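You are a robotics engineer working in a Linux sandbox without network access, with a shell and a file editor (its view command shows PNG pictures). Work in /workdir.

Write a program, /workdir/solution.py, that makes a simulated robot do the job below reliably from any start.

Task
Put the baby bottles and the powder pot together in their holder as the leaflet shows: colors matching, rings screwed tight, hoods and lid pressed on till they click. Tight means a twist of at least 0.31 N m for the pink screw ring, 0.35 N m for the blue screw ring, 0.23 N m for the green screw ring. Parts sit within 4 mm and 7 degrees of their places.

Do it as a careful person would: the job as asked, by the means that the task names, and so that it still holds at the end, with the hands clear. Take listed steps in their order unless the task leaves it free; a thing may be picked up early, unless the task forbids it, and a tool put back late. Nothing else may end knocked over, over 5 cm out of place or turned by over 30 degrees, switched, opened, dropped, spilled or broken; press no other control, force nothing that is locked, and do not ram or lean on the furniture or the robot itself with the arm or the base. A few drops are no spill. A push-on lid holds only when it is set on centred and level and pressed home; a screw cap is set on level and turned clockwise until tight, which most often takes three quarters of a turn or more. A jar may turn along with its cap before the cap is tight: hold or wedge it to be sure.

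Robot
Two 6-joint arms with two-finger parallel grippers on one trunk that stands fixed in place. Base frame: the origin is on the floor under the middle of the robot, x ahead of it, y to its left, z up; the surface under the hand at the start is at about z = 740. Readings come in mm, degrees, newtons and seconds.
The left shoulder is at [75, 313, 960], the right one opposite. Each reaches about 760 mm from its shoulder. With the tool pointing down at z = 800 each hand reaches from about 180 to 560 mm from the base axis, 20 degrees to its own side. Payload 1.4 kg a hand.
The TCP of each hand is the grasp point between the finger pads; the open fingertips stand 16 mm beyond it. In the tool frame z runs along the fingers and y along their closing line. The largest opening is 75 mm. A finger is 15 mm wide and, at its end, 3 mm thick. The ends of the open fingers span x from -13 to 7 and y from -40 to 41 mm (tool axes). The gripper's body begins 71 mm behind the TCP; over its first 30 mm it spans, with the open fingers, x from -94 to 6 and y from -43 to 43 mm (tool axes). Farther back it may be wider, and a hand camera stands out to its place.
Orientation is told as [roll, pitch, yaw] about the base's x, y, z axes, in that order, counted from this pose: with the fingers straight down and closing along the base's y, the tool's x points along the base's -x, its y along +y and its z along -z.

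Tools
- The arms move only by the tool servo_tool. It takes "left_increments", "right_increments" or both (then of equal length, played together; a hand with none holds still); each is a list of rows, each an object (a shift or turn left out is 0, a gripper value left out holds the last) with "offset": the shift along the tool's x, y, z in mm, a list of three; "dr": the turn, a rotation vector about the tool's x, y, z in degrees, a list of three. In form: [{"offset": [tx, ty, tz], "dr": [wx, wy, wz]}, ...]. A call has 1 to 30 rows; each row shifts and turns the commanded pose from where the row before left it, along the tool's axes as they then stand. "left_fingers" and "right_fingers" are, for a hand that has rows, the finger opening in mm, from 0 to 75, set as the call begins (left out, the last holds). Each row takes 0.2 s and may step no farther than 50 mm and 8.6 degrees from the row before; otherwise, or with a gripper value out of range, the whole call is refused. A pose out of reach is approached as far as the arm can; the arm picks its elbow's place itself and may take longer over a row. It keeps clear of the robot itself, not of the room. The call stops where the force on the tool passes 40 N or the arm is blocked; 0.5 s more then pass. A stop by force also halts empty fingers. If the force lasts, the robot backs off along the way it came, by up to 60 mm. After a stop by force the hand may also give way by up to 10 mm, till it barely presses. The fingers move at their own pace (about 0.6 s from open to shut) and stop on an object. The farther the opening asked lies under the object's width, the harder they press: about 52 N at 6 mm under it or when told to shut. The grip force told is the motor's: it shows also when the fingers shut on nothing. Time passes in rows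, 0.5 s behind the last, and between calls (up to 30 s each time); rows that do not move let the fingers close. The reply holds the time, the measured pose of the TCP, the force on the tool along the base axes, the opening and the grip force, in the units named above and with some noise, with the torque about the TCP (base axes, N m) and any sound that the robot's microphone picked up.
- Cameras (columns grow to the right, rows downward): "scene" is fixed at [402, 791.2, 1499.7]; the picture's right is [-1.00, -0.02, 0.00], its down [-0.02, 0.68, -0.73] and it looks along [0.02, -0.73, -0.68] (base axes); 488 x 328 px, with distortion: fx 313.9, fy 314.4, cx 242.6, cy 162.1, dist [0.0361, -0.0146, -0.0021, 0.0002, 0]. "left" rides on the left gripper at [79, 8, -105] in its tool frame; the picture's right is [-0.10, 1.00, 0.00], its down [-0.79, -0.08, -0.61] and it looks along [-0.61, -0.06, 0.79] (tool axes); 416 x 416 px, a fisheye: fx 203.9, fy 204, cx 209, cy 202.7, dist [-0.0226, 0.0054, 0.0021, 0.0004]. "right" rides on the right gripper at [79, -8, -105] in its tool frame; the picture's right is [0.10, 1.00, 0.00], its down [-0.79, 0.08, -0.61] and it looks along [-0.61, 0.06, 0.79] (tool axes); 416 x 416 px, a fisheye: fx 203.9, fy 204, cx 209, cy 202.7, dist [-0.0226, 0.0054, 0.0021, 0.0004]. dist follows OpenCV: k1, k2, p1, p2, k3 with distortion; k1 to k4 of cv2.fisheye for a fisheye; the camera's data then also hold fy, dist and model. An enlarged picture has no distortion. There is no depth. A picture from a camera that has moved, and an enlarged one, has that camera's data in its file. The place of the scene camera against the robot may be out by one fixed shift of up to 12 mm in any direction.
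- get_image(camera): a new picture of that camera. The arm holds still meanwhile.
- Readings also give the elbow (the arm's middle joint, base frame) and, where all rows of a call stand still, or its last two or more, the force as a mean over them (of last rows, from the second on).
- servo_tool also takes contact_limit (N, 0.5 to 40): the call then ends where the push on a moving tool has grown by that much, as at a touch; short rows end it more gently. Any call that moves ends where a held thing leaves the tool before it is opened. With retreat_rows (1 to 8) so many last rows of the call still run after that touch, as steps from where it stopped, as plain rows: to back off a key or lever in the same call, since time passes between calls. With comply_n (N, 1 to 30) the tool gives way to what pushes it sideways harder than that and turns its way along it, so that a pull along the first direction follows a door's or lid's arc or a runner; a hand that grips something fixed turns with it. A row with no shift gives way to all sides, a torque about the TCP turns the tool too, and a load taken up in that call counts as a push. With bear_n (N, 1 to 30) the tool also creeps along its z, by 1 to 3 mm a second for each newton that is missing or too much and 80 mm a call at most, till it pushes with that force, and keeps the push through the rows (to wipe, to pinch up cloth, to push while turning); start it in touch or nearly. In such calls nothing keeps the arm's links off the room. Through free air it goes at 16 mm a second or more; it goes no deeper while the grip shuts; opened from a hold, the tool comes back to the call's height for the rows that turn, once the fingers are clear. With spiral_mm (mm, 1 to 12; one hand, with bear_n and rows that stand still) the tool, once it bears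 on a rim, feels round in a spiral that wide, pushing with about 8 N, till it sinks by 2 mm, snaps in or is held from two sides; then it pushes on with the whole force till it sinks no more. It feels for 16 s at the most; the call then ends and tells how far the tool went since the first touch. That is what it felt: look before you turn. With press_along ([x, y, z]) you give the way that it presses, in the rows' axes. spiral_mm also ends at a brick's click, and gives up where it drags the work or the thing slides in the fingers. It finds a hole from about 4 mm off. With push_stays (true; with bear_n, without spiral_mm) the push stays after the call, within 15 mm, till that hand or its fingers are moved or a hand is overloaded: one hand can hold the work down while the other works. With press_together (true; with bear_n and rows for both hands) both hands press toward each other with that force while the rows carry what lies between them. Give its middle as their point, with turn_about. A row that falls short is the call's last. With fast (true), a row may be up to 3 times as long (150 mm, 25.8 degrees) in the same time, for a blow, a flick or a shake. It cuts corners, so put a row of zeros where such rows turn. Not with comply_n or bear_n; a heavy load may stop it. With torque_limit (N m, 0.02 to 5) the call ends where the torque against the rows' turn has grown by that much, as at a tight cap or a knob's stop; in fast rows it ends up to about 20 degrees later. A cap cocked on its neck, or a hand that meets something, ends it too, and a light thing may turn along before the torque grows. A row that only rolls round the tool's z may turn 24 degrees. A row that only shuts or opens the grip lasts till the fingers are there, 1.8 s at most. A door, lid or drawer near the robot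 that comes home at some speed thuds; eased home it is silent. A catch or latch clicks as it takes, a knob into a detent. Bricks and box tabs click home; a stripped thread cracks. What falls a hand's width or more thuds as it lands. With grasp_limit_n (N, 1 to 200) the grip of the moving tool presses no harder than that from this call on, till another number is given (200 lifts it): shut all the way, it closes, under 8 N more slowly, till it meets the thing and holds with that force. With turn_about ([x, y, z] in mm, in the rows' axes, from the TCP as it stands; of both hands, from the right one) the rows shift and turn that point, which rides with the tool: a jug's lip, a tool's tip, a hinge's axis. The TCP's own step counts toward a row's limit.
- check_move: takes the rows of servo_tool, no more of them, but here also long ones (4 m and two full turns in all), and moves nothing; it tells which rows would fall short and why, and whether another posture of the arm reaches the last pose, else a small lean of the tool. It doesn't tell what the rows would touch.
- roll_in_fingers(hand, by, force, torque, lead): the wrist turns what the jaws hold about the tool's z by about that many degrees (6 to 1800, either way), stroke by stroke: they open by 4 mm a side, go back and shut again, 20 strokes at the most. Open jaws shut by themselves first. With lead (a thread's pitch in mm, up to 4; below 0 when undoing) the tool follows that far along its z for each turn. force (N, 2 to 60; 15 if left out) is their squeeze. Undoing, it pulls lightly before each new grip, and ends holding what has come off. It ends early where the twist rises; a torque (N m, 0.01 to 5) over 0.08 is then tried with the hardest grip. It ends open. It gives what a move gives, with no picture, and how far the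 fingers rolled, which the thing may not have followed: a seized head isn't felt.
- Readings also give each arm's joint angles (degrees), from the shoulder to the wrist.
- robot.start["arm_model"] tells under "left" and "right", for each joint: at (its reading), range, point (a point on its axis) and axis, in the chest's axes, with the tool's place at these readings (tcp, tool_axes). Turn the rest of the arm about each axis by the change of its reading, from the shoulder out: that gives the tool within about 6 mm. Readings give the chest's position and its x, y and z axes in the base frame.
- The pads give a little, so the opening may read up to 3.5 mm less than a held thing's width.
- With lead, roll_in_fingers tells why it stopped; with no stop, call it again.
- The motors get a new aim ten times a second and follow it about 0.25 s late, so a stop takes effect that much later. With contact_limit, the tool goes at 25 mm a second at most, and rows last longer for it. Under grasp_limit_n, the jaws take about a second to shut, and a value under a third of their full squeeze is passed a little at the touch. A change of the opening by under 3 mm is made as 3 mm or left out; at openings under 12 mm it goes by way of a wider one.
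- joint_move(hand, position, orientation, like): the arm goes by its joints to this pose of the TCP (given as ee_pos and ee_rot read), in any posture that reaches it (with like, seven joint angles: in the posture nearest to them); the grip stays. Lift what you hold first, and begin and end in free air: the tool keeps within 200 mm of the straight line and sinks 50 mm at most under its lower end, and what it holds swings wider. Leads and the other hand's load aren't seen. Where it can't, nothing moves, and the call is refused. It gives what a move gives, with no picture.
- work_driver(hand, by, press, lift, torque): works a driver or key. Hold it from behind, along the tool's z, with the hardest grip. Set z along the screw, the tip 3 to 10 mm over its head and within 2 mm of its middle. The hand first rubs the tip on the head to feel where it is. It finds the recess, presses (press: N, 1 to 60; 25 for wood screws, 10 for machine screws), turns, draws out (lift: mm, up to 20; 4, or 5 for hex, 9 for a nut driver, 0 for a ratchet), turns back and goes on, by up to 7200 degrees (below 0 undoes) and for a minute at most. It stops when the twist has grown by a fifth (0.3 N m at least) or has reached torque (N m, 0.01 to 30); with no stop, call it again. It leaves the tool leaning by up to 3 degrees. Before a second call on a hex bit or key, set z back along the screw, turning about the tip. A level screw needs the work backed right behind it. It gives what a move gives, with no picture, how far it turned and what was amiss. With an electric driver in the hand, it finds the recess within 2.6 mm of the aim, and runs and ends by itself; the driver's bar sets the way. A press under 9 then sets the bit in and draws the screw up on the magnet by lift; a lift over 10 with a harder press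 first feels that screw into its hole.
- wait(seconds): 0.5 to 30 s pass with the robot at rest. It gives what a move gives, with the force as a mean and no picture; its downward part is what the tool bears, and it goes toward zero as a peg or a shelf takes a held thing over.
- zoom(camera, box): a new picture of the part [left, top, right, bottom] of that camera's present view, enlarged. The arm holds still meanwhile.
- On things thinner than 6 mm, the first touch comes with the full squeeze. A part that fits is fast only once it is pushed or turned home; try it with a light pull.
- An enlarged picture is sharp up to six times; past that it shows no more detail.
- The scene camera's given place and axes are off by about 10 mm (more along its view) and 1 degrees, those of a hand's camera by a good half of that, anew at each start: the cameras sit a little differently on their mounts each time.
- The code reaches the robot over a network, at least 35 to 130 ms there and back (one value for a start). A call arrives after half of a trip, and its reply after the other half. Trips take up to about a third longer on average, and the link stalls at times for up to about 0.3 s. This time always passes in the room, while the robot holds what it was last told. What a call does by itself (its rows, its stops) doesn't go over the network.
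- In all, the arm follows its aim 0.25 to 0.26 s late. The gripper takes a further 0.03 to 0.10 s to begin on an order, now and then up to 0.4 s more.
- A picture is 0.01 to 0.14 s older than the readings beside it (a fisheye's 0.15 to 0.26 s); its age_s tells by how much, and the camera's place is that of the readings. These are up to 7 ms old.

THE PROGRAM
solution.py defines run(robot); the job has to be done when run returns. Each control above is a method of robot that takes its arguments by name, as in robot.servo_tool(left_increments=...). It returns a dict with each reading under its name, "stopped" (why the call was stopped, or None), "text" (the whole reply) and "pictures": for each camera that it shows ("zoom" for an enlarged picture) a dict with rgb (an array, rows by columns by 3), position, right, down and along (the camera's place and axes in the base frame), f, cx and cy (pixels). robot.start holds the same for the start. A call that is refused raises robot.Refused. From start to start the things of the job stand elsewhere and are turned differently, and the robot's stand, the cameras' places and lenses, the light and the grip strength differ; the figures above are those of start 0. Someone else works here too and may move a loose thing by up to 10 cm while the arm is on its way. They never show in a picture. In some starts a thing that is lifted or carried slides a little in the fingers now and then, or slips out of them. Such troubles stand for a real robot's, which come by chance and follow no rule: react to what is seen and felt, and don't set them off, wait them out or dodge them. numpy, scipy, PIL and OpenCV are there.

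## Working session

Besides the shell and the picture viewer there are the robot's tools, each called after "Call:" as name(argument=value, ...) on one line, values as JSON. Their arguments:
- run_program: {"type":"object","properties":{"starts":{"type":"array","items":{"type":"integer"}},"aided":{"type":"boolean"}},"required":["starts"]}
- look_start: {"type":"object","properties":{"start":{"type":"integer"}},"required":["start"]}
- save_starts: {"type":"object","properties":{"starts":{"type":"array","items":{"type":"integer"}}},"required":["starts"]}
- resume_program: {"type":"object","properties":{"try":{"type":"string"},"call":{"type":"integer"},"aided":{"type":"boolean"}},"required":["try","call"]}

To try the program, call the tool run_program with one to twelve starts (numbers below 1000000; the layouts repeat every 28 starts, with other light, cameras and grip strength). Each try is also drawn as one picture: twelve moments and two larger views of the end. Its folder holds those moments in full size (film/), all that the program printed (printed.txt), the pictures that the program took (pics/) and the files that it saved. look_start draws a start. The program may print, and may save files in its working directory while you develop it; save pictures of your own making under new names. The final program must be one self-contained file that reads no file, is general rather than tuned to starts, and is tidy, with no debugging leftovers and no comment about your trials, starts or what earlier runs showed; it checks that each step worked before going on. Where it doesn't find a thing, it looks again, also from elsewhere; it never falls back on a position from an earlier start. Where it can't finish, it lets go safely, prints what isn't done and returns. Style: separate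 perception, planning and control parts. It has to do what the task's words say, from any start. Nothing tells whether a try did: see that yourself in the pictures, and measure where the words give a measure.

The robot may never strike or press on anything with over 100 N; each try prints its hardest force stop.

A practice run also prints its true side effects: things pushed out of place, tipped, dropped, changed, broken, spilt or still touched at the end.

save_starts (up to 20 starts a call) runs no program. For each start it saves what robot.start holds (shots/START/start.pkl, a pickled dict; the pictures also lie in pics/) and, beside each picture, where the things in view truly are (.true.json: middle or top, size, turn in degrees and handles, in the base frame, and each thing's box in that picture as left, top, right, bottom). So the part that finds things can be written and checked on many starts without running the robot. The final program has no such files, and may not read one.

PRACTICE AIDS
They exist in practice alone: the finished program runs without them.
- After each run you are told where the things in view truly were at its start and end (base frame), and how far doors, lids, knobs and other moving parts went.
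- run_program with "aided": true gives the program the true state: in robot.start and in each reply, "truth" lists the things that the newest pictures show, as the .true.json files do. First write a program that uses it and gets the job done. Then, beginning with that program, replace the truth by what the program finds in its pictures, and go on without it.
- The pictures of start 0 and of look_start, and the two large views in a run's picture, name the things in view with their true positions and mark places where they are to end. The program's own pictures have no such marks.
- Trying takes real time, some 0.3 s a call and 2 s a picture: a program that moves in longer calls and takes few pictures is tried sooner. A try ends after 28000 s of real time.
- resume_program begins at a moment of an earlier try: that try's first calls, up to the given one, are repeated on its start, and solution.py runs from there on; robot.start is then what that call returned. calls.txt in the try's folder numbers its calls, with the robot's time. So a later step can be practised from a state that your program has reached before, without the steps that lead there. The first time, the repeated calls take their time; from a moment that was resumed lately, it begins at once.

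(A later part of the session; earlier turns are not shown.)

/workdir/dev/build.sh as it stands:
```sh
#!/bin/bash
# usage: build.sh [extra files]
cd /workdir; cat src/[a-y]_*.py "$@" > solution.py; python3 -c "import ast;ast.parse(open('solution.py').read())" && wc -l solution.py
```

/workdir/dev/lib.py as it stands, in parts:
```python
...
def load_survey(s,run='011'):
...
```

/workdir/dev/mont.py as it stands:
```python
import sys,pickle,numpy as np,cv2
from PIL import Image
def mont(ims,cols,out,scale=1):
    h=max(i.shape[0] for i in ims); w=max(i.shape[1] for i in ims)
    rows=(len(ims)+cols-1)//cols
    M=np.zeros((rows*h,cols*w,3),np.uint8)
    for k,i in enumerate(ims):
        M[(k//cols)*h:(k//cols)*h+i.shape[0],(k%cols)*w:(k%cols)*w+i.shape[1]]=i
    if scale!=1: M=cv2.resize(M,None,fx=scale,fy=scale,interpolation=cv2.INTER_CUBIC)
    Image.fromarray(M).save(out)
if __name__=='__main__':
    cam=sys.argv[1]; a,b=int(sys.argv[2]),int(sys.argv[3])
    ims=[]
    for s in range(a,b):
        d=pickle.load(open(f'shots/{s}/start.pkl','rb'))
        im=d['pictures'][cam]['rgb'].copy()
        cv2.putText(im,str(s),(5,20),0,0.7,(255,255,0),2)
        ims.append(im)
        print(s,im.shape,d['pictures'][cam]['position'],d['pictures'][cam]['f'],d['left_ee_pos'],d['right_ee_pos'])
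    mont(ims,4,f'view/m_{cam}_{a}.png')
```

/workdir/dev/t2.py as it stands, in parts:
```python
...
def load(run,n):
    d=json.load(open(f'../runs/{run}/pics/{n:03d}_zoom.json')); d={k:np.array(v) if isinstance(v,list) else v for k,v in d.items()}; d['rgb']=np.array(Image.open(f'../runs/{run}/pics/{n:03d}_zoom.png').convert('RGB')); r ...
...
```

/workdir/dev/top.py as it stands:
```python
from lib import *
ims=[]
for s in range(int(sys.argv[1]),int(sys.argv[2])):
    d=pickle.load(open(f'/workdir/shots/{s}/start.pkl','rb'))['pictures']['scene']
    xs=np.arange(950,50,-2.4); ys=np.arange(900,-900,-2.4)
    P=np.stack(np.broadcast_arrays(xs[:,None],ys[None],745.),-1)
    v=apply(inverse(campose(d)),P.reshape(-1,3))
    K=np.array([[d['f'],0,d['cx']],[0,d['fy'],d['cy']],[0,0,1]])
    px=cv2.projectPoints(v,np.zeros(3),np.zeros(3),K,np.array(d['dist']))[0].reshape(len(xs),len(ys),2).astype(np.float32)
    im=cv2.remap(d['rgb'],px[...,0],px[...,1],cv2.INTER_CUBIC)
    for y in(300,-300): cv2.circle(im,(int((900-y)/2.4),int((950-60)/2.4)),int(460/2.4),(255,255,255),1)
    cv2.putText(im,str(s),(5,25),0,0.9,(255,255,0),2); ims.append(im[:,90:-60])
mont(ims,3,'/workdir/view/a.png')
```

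View /workdir/start0/pics/000_scene.png

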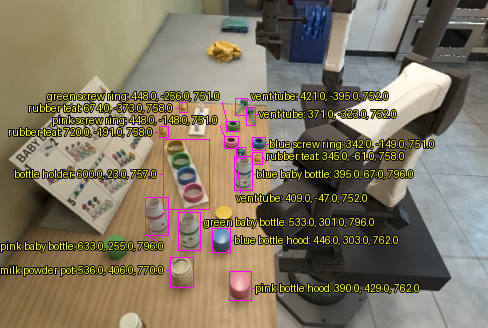

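```bash
cd /workdir && cat dev/lay.py; ls view; python3 -c "
import json
d=json.load(open('shots/0/pics/000_scene.true.json'))
for t in d['things']: print(t)
print([k for k in d])
"
```

```text
import json,numpy as np,cv2
from mont import mont
def things(s):
    seen={}
    for c in ('scene','left','right'):
        for t in json.load(open(f'/workdir/shots/{s}/pics/000_{c}.true.json'))['things']:
            seen[(t['name'],tuple(t['centre']))]=t
    return list(seen.values())
if __name__=='__main__':
  ims=[]
  for s in range(28):
    k=0.33
    im=np.full((250,480,3),255,np.uint8)
    P=lambda x,y:(int(240-y*k),int(250-(x-150)*k))
    for sy in (300,-300):
        for r in (490,570): cv2.circle(im,P(60,sy),int(r*k),(200,200,200),1)
    for t in things(s):
        x,y,z=t['centre']; n=t['name']
        col=(255,0,150) if 'pink' in n else (0,0,255) if 'blue' in n else (0,160,0) if 'green' in n else (255,150,0) if 'teat' in n else (0,160,160) if 'vent' in n else (100,100,0)
        if 'holder' in n:
            a=np.radians(t['yaw'])
            for i,c in enumerate([(255,0,150),(0,0,255),(0,160,0),(200,200,0)]):
                d=(i-1.5)*76
                cv2.circle(im,P(x+d*np.cos(a),y+d*np.sin(a)),int(32*k),c,2)
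            print(s,'holder',x,y,t['yaw'],end=' | ')
        elif 'vent' in n:
            cv2.drawMarker(im,P(x,y),col,cv2.MARKER_CROSS,14,2); cv2.putText(im,str(t['tilt']),P(x,y-20),0,0.4,col)
            print((x,y,z,t['tilt']),end=' ')
        else:
            cv2.circle(im,P(x,y),int(t['size'][0]/2*k),col,-1 if 'ring' not in n else 2)
            if 'baby' in n: cv2.putText(im,'B',P(x-12,y+12),0,0.4,(255,255,255))
    print()
    cv2.putText(im,str(s),(5,20),0,0.7,(0,0,0),2); cv2.rectangle(im,(0,0),(479,249),(0,0,0))
    ims.append(im)
  mont(ims,4,'/workdir/view/lay.png')
  for s in (0,28,56,1,29): print(s,[(t['name'][:6],t['centre']) for t in things(s)][:6])
a.png
b.png
lay.png
m_left_0.png
m_right_0.png
m_scene_0.png
m_scene_12.png
p2.png
p20.png
p8.png
{'name': 'bottle holder', 'centre': [600.0, 23.0, 757.0], 'size': [320.0, 80.0, 34.0], 'yaw': -66.0, 'tilt': 0, 'foot_top_z': [740.0, 774.0], 'box': [163, 139, 209, 209]}
{'name': 'pink baby bottle', 'centre': [633.0, 255.0, 796.0], 'size': [52.0, 51.0, 112.0], 'yaw': 160.0, 'tilt': 0, 'foot_top_z': [740.0, 852.0], 'box': [145, 197, 168, 235]}
{'name': 'vent tube', 'centre': [409.0, -47.0, 752.0], 'size': [35.0, 35.0, 100.0], 'yaw': 4.0, 'tilt': 81, 'foot_top_z': [720.0, 784.0], 'box': [236, 147, 245, 158]}
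{'name': 'rubber teat', 'centre': [674.0, -373.0, 758.0], 'size': [35.0, 35.0, 36.0], 'yaw': 14.0, 'tilt': 0, 'foot_top_z': [740.0, 776.0], 'box': [179, 102, 187, 112]}
{'name': 'blue baby bottle', 'centre': [395.0, 67.0, 796.0], 'size': [52.0, 51.0, 112.0], 'yaw': 125.0, 'tilt': 0, 'foot_top_z': [740.0, 852.0], 'box': [234, 156, 252, 190]}
{'name': 'vent tube', 'centre': [371.0, -323.0, 752.0], 'size': [35.0, 35.0, 100.0], 'yaw': 7.0, 'tilt': 81, 'foot_top_z': [720.0, 784.0], 'box': [246, 107, 255, 125]}
{'name': 'rubber teat', 'centre': [345.0, -61.0, 758.0], 'size': [35.0, 35.0, 36.0], 'yaw': -119.0, 'tilt': 0, 'foot_top_z': [740.0, 776.0], 'box': [252, 152, 262, 164]}
{'name': 'green baby bottle', 'centre': [533.0, 301.0, 796.0], 'size': [52.0, 51.0, 112.0], 'yaw': -98.0, 'tilt': 0, 'foot_top_z': [740.0, 852.0], 'box': [178, 212, 200, 250]}
{'name': 'vent tube', 'centre': [421.0, -395.0, 752.0], 'size': [35.0, 35.0, 100.0], 'yaw': -19.0, 'tilt': 81, 'foot_top_z': [723.0, 781.0], 'box': [235, 98, 247, 115]}
{'name': 'rubber teat', 'centre': [720.0, -191.0, 758.0], 'size': [35.0, 35.0, 36.0], 'yaw': -131.0, 'tilt': 0, 'foot_top_z': [740.0, 776.0], 'box': [159, 126, 168, 137]}
{'name': 'milk powder pot', 'centre': [536.0, 406.0, 770.0], 'size': [52.0, 52.0, 61.0], 'yaw': -33.0, 'tilt': 0, 'foot_top_z': [740.0, 801.0], 'box': [170, 257, 193, 287]}
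{'name': 'pink screw ring', 'centre': [448.0, -148.0, 751.0], 'size': [52.0, 51.0, 22.0], 'yaw': -165.0, 'tilt': 0, 'foot_top_z': [740.0, 761.0], 'box': [224, 136, 238, 148]}
{'name': 'pink bottle hood', 'centre': [390.0, 429.0, 762.0], 'size': [52.0, 52.0, 45.0], 'yaw': 141.0, 'tilt': 0, 'foot_top_z': [740.0, 785.0], 'box': [229, 271, 251, 300]}
{'name': 'blue screw ring', 'centre': [342.0, -149.0, 751.0], 'size': [52.0, 51.0, 22.0], 'yaw': -34.0, 'tilt': 0, 'foot_top_z': [740.0, 761.0], 'box': [252, 137, 265, 150]}
{'name': 'blue bottle hood', 'centre': [446.0, 303.0, 762.0], 'size': [52.0, 52.0, 45.0], 'yaw': -9.0, 'tilt': 0, 'foot_top_z': [740.0, 785.0], 'box': [212, 228, 230, 252]}
{'name': 'green screw ring', 'centre': [448.0, -256.0, 751.0], 'size': [52.0, 51.0, 22.0], 'yaw': 102.0, 'tilt': 0, 'foot_top_z': [740.0, 761.0], 'box': [226, 121, 239, 131]}
['time_s', 'things']
```

```bash
cd /workdir/dev && python3 top.py 0 12 && cp ../view/a.png ../view/t0.png && python3 top.py 12 28 && cp ../view/a.png ../view/t1.png; python3 -c "
from PIL import Image
for f in ['t0','t1','lay']: print(Image.open('/workdir/view/'+f+'.png').size)"
```

```text
(1800, 1500)
(1800, 2250)
(1920, 1750)
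```

View /workdir/view/t0.png

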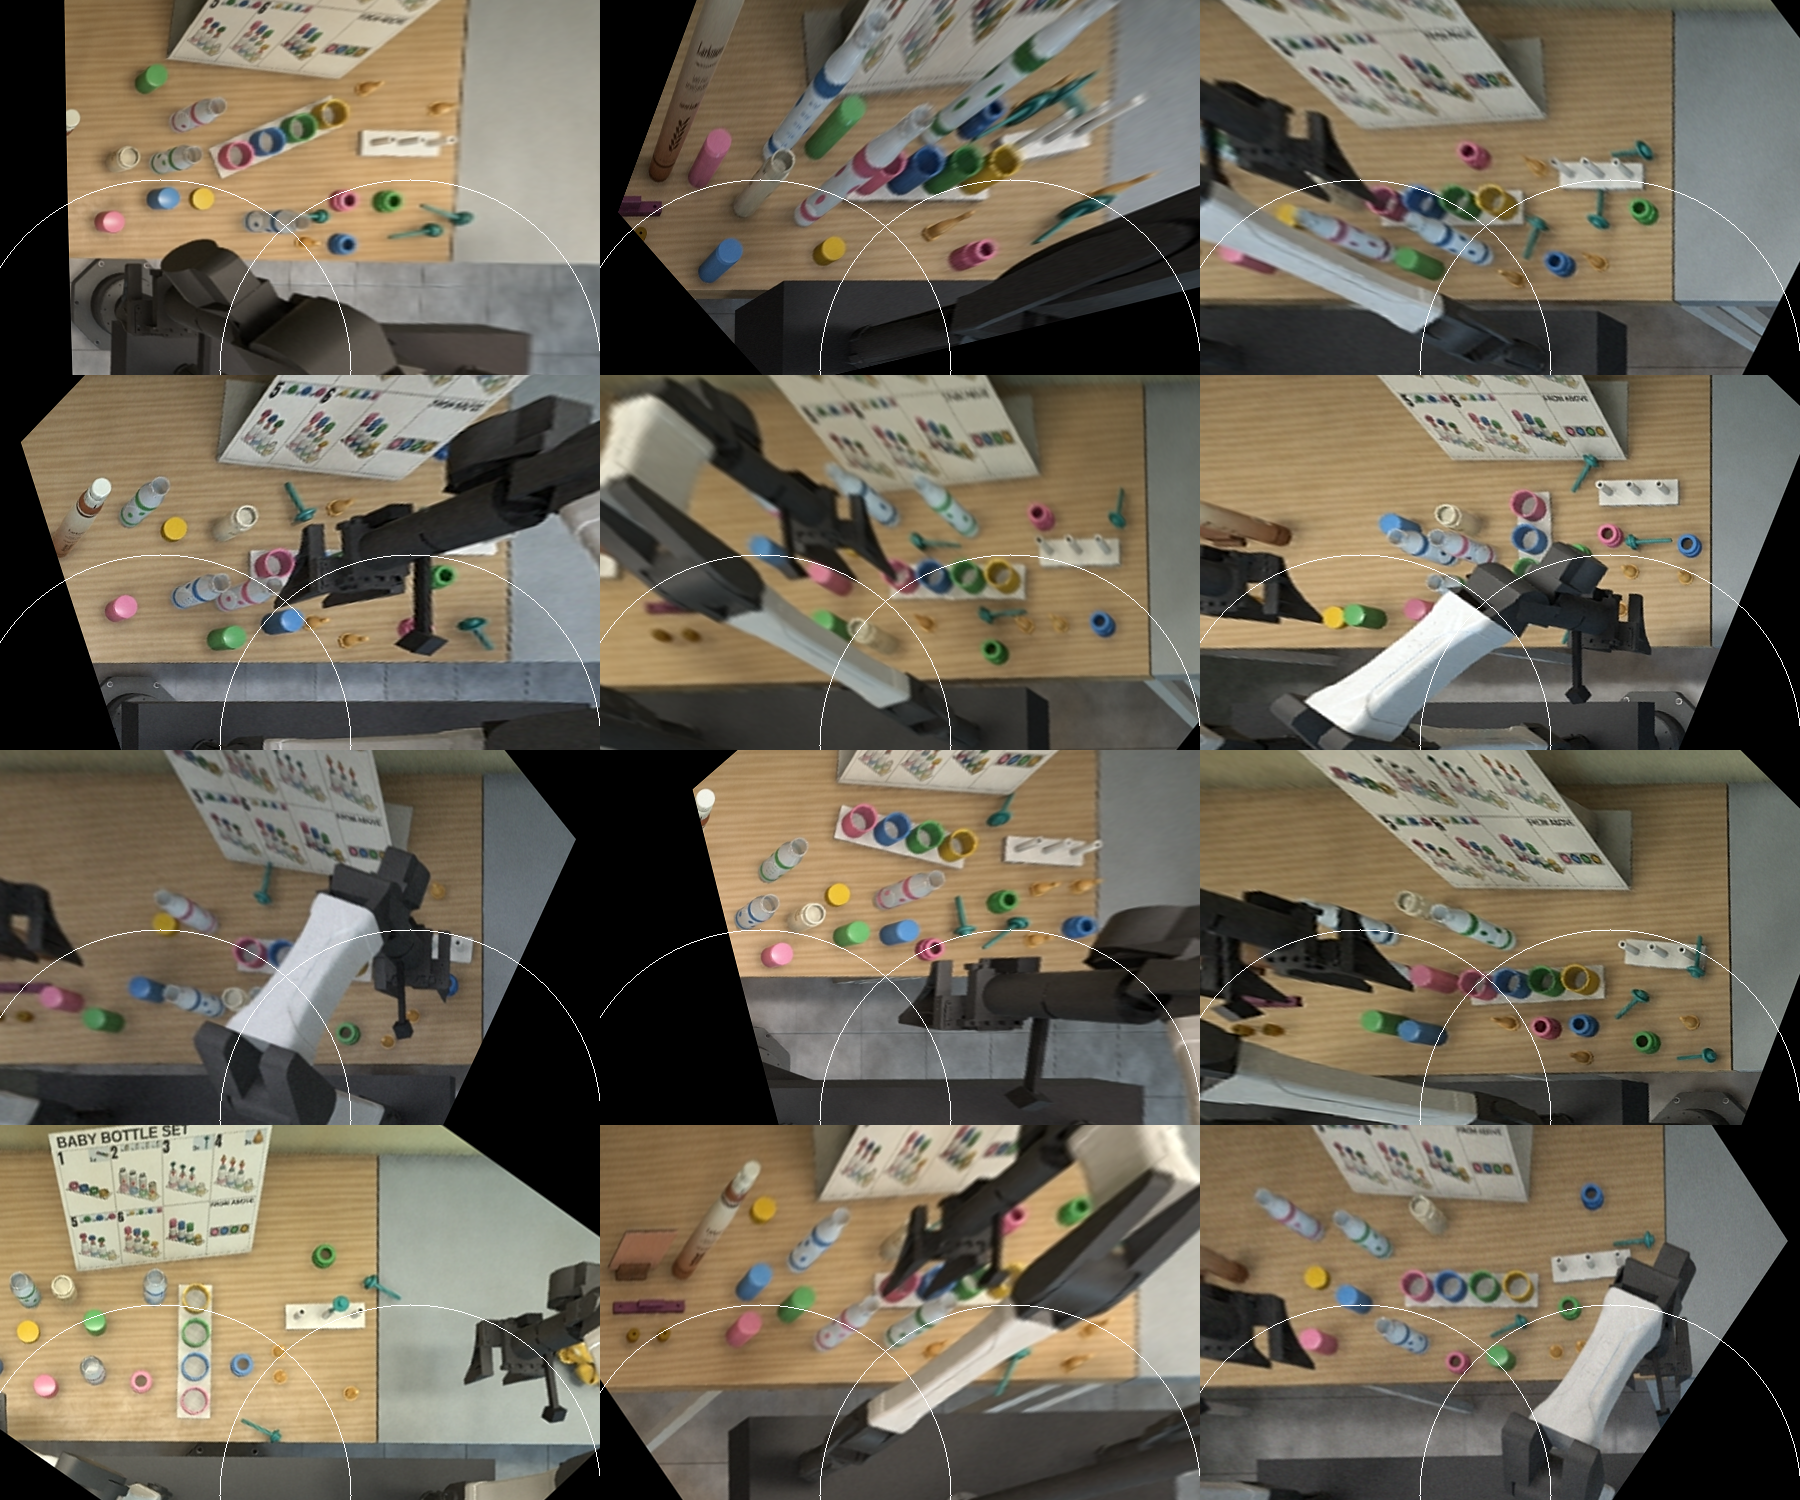

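View /workdir/view/t1.png

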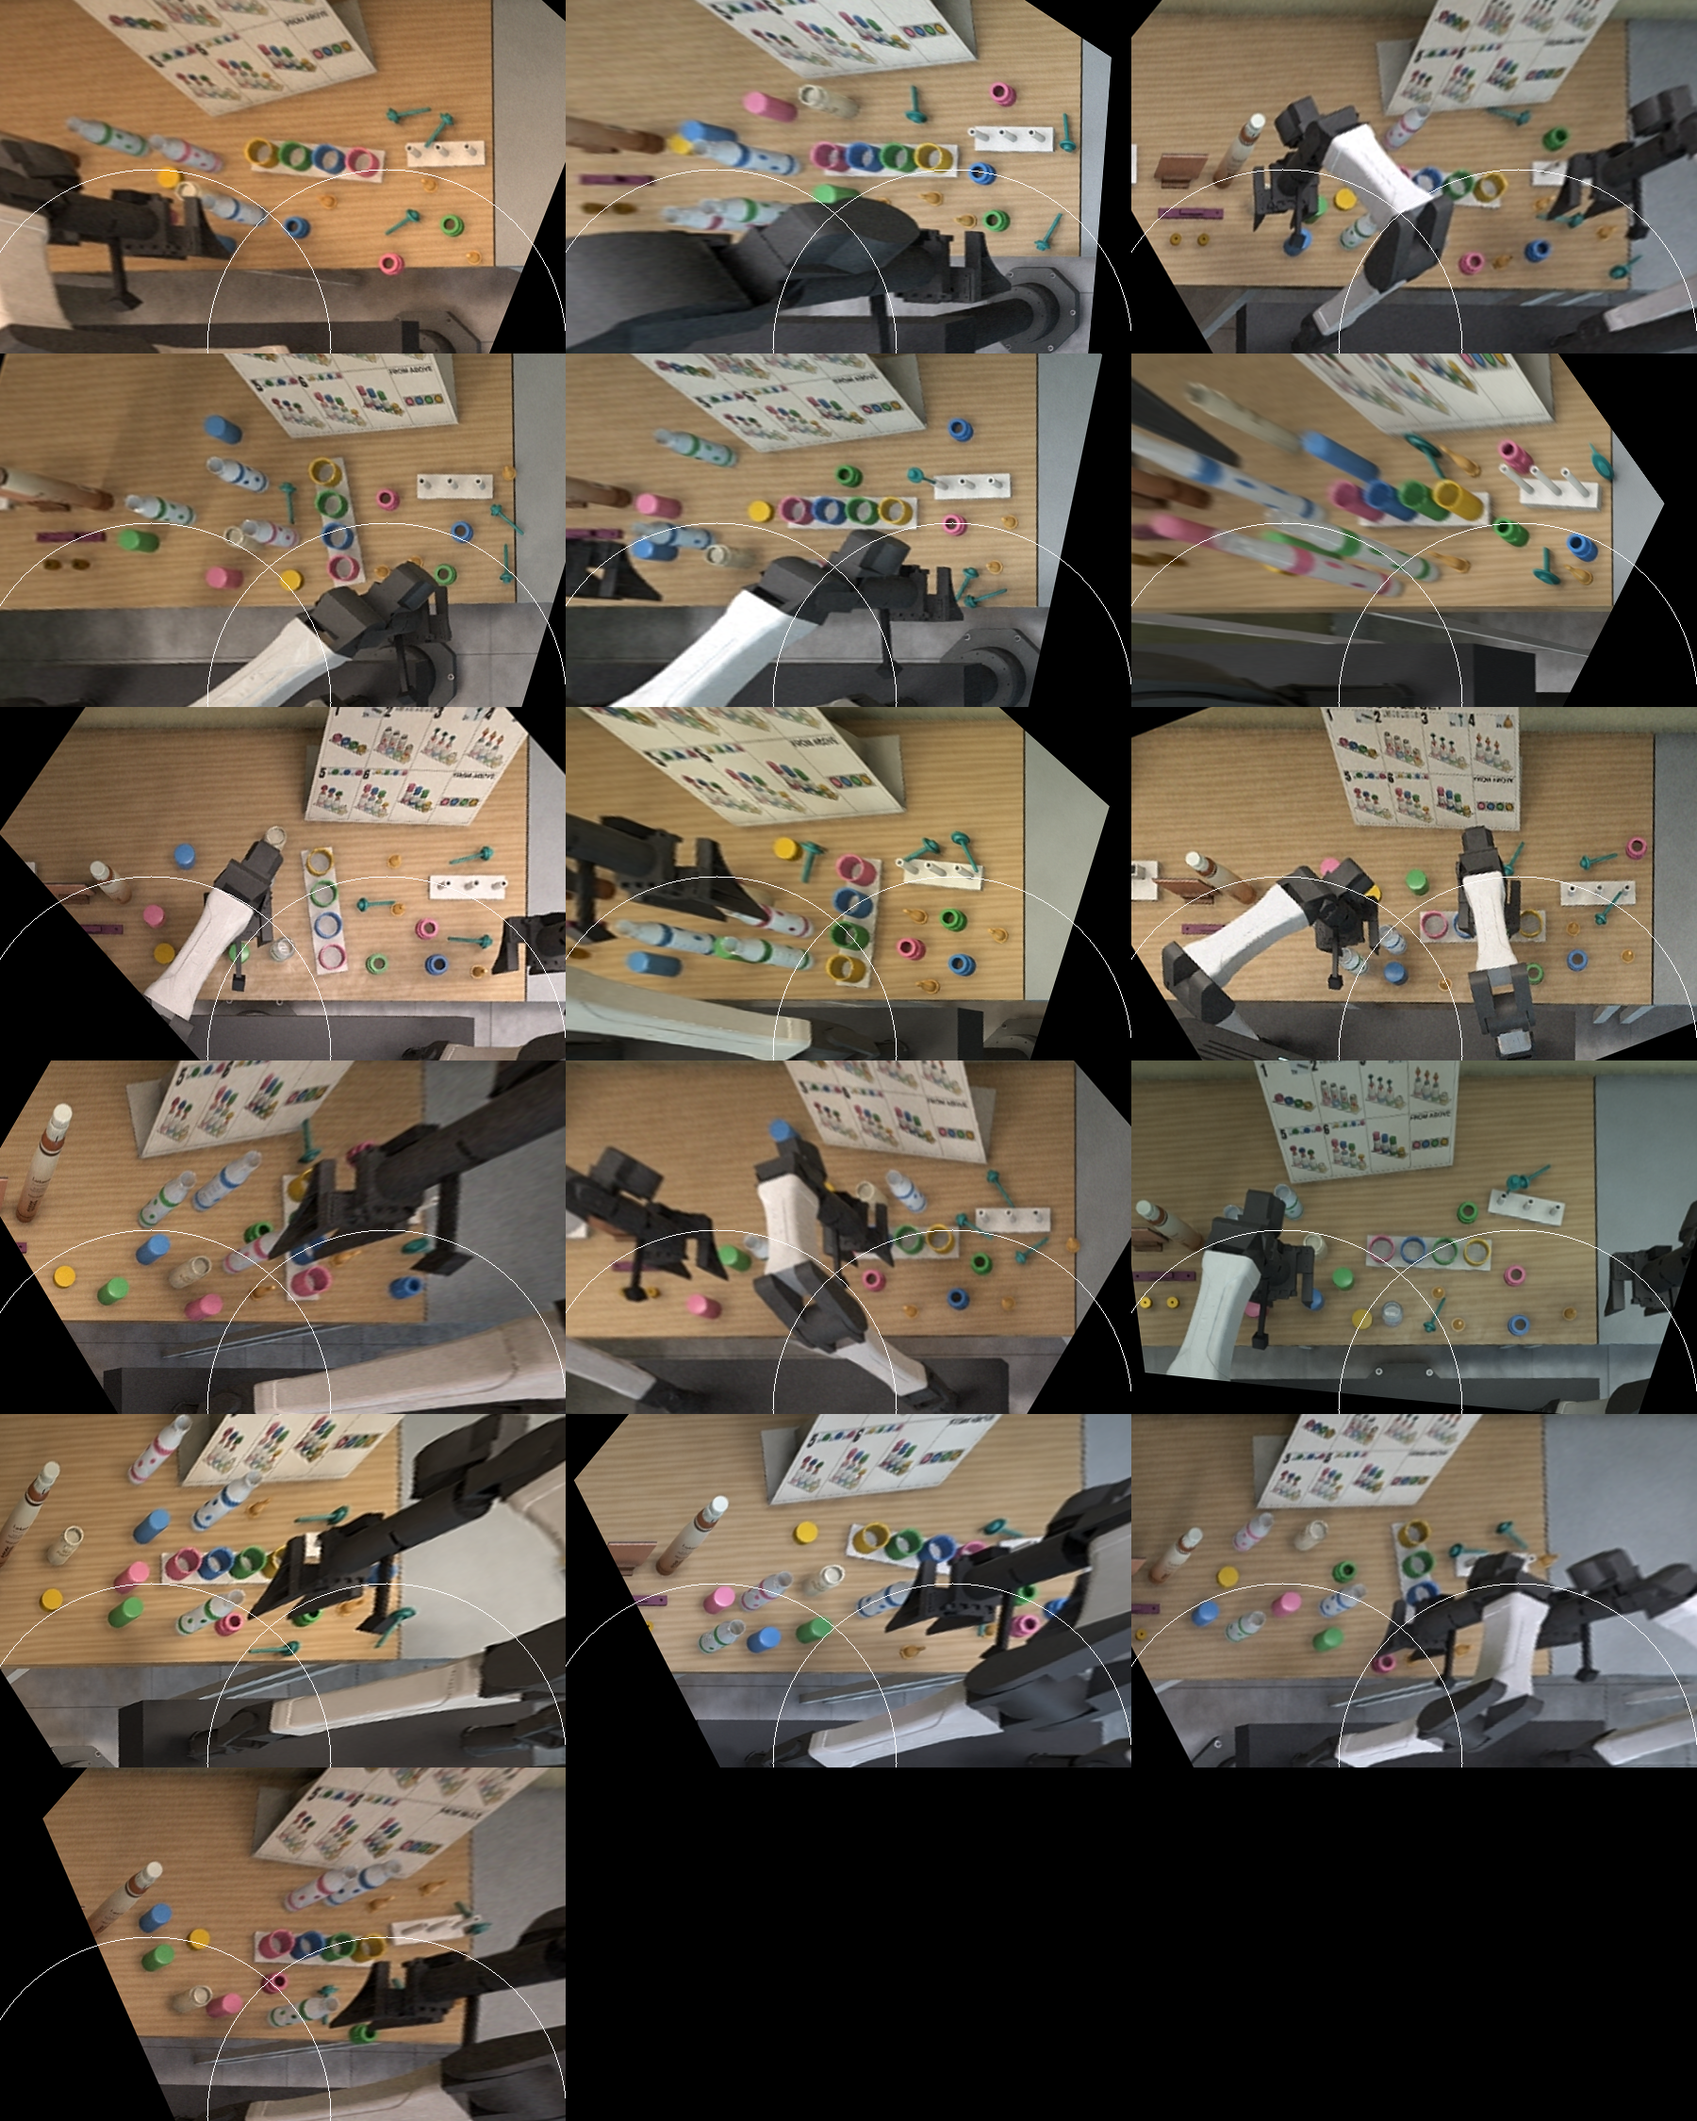

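```bash
cd /workdir/dev && cat > sv.py <<'E'
from lib import *
arms,pics=load_survey(int(sys.argv[1]),*sys.argv[2:])
mont([np.clip(p.rgb,0,255).astype(np.uint8)[::1,::1] for p in pics if True][1:11]+[np.clip(p.rgb,0,255).astype(np.uint8) for p in pics][12:],5,'/workdir/view/a.png')
E
python3 sv.py 11; cat o1.txt | cut -c1-200 | grep start; ls ../runs; tail -n 25 ../runs/018_start20/calls.txt | cut -c1-260
```

```text
start 0 time 19 31 misfit 0.22 21
start 2 time 18 22 misfit 0.31 20
start 7 time 16 20 misfit 0.29 20
start 8 time 16 18 misfit 0.25 21
002_start1
004_start1
005_start20
006_start1
007_start20
008_start2
008_start20
008_start8
009_start20
009_start8
011_start0
011_start11
011_start2
011_start20
011_start24
011_start7
011_start8
011_start9
012_start20
013_start20
014_start20
015_start20
016_start20
017_start20
018_start20
019_start20
020_start20
021_start20
022_start20
223 266.0 s zoom
224 266.1 s get_image
225 268.5 s servo_tool
226 270.3 s servo_tool
227 270.3 s zoom
228 271.9 s servo_tool
229 271.9 s get_image
230 274.1 s servo_tool
231 274.2 s get_image
232 276.3 s servo_tool
233 276.4 s get_image
234 278.6 s servo_tool
235 278.6 s get_image
236 280.8 s servo_tool
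237 280.8 s get_image
238 283.0 s servo_tool
239 283.0 s get_image
240 285.2 s servo_tool
241 285.2 s get_image
242 285.3 s zoom
243 286.1 s joint_move
244 288.1 s servo_tool
245 289.3 s servo_tool
246 289.3 s zoom
247 289.4 s get_image
```

View /workdir/view/a.png

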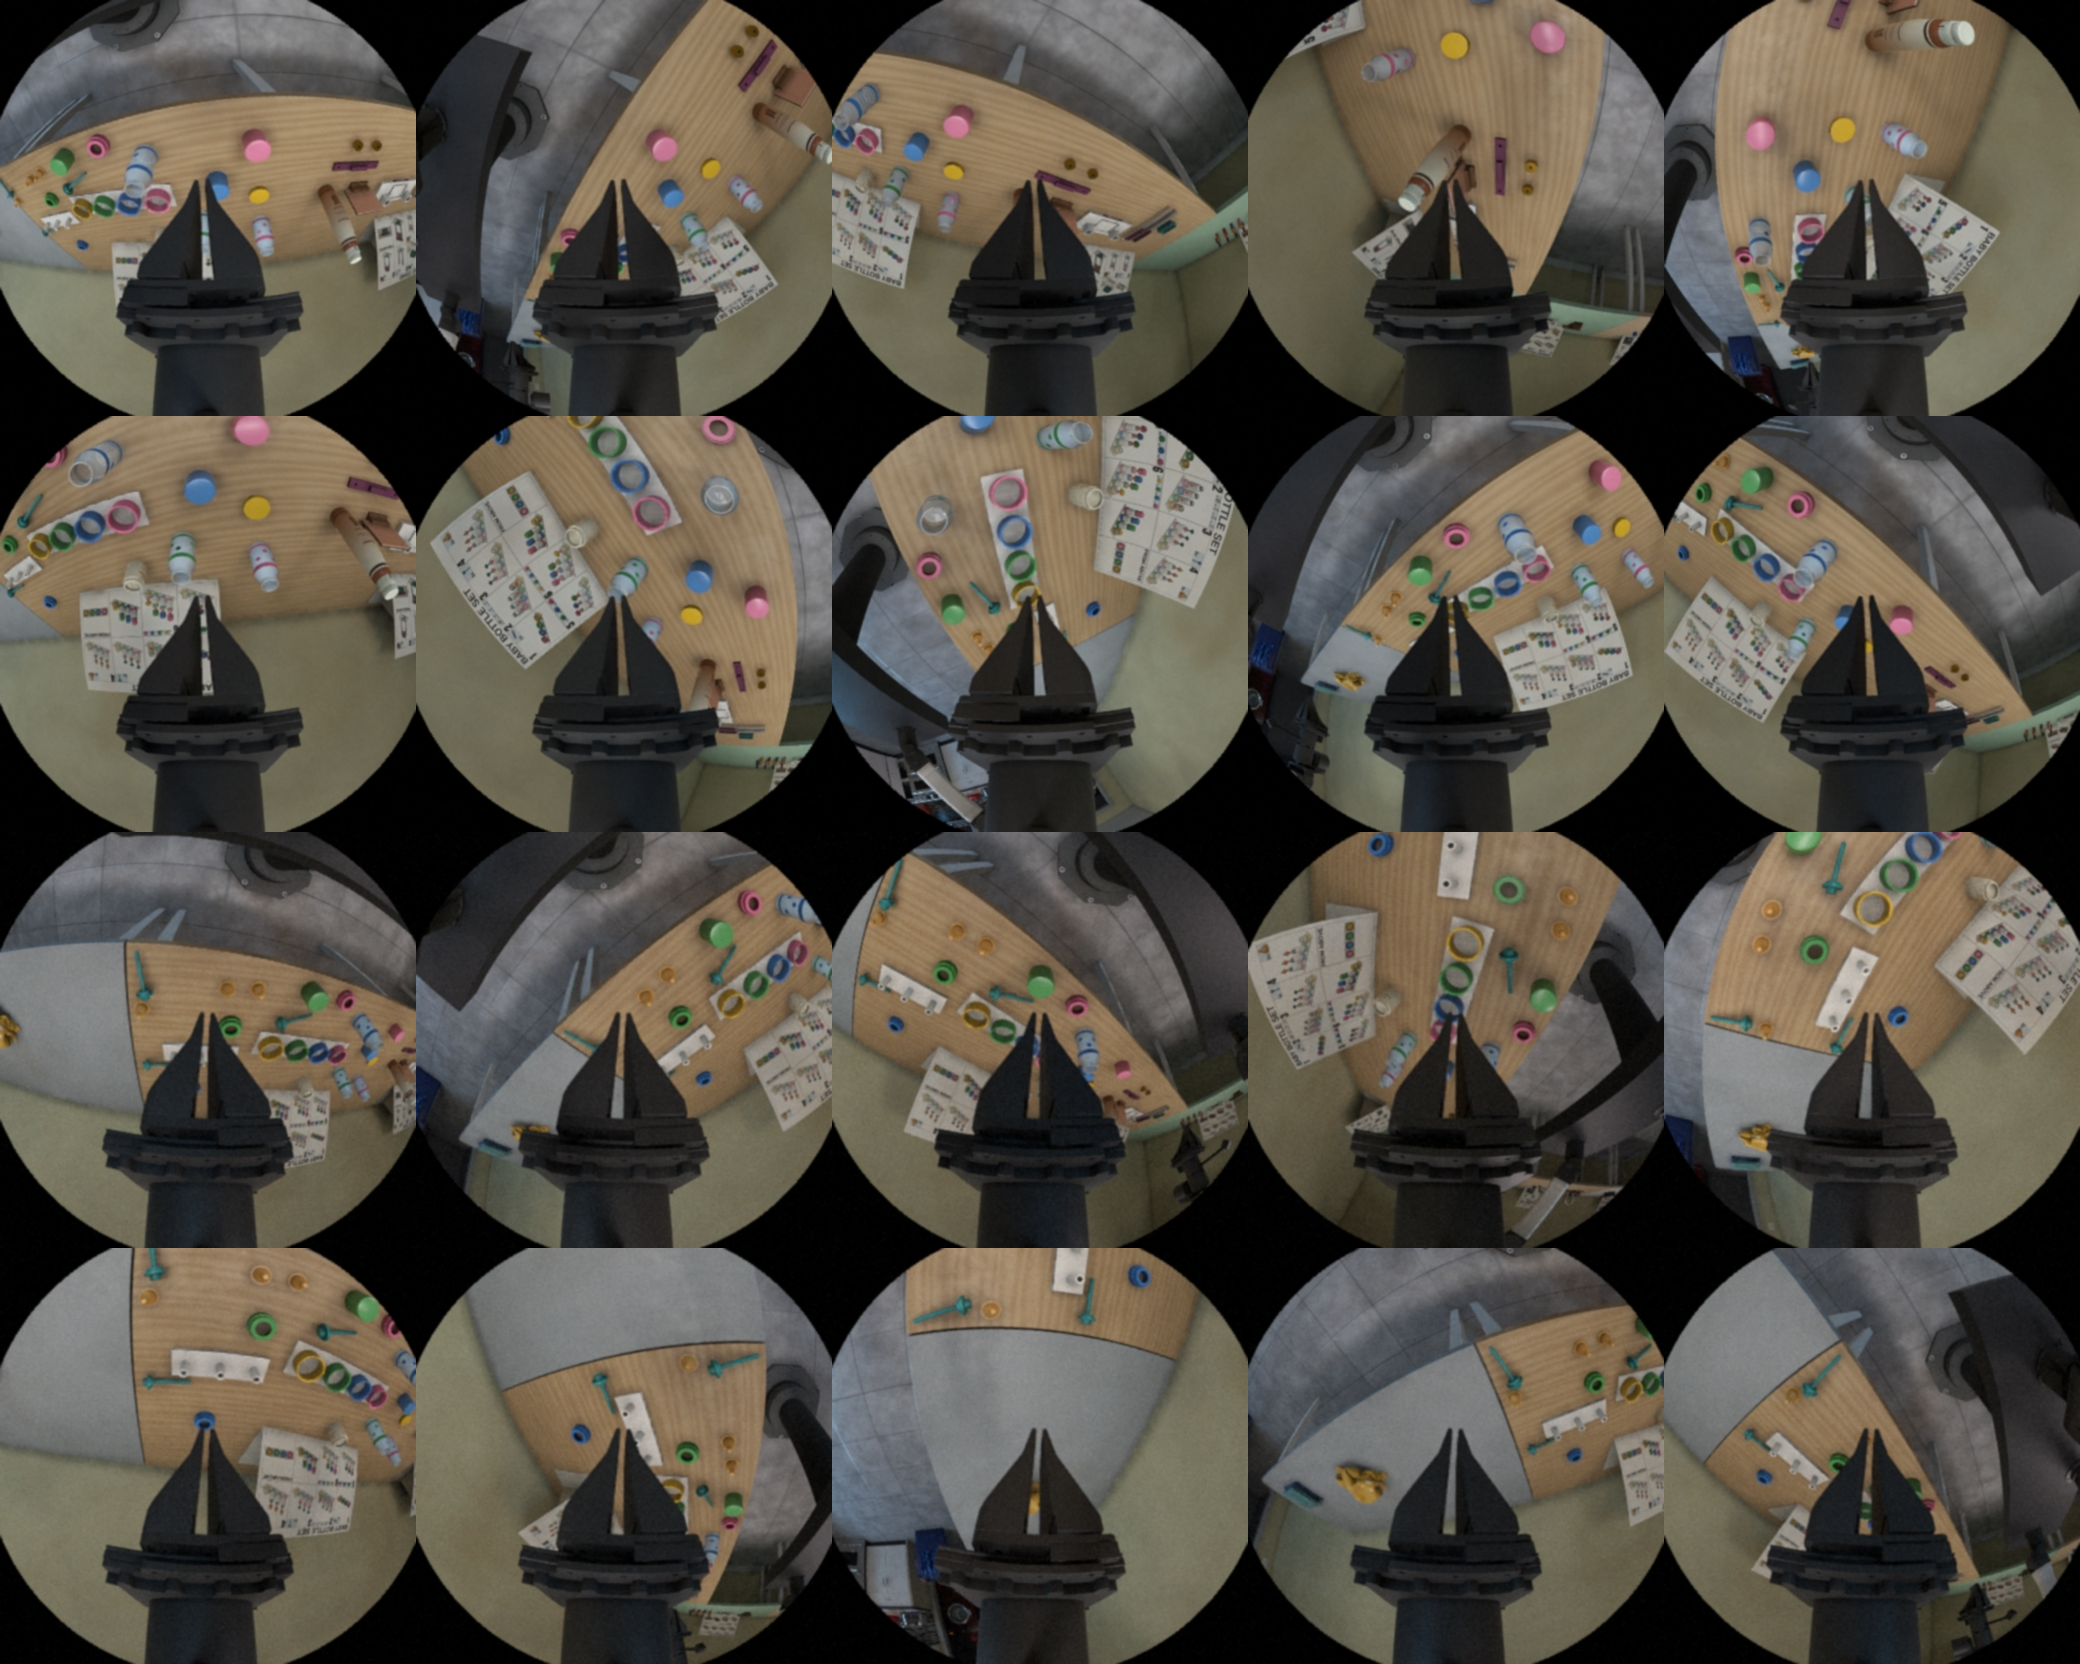

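```bash
cd /workdir && dev/build.sh exp/e6.py
```

```text
1046 solution.py
```

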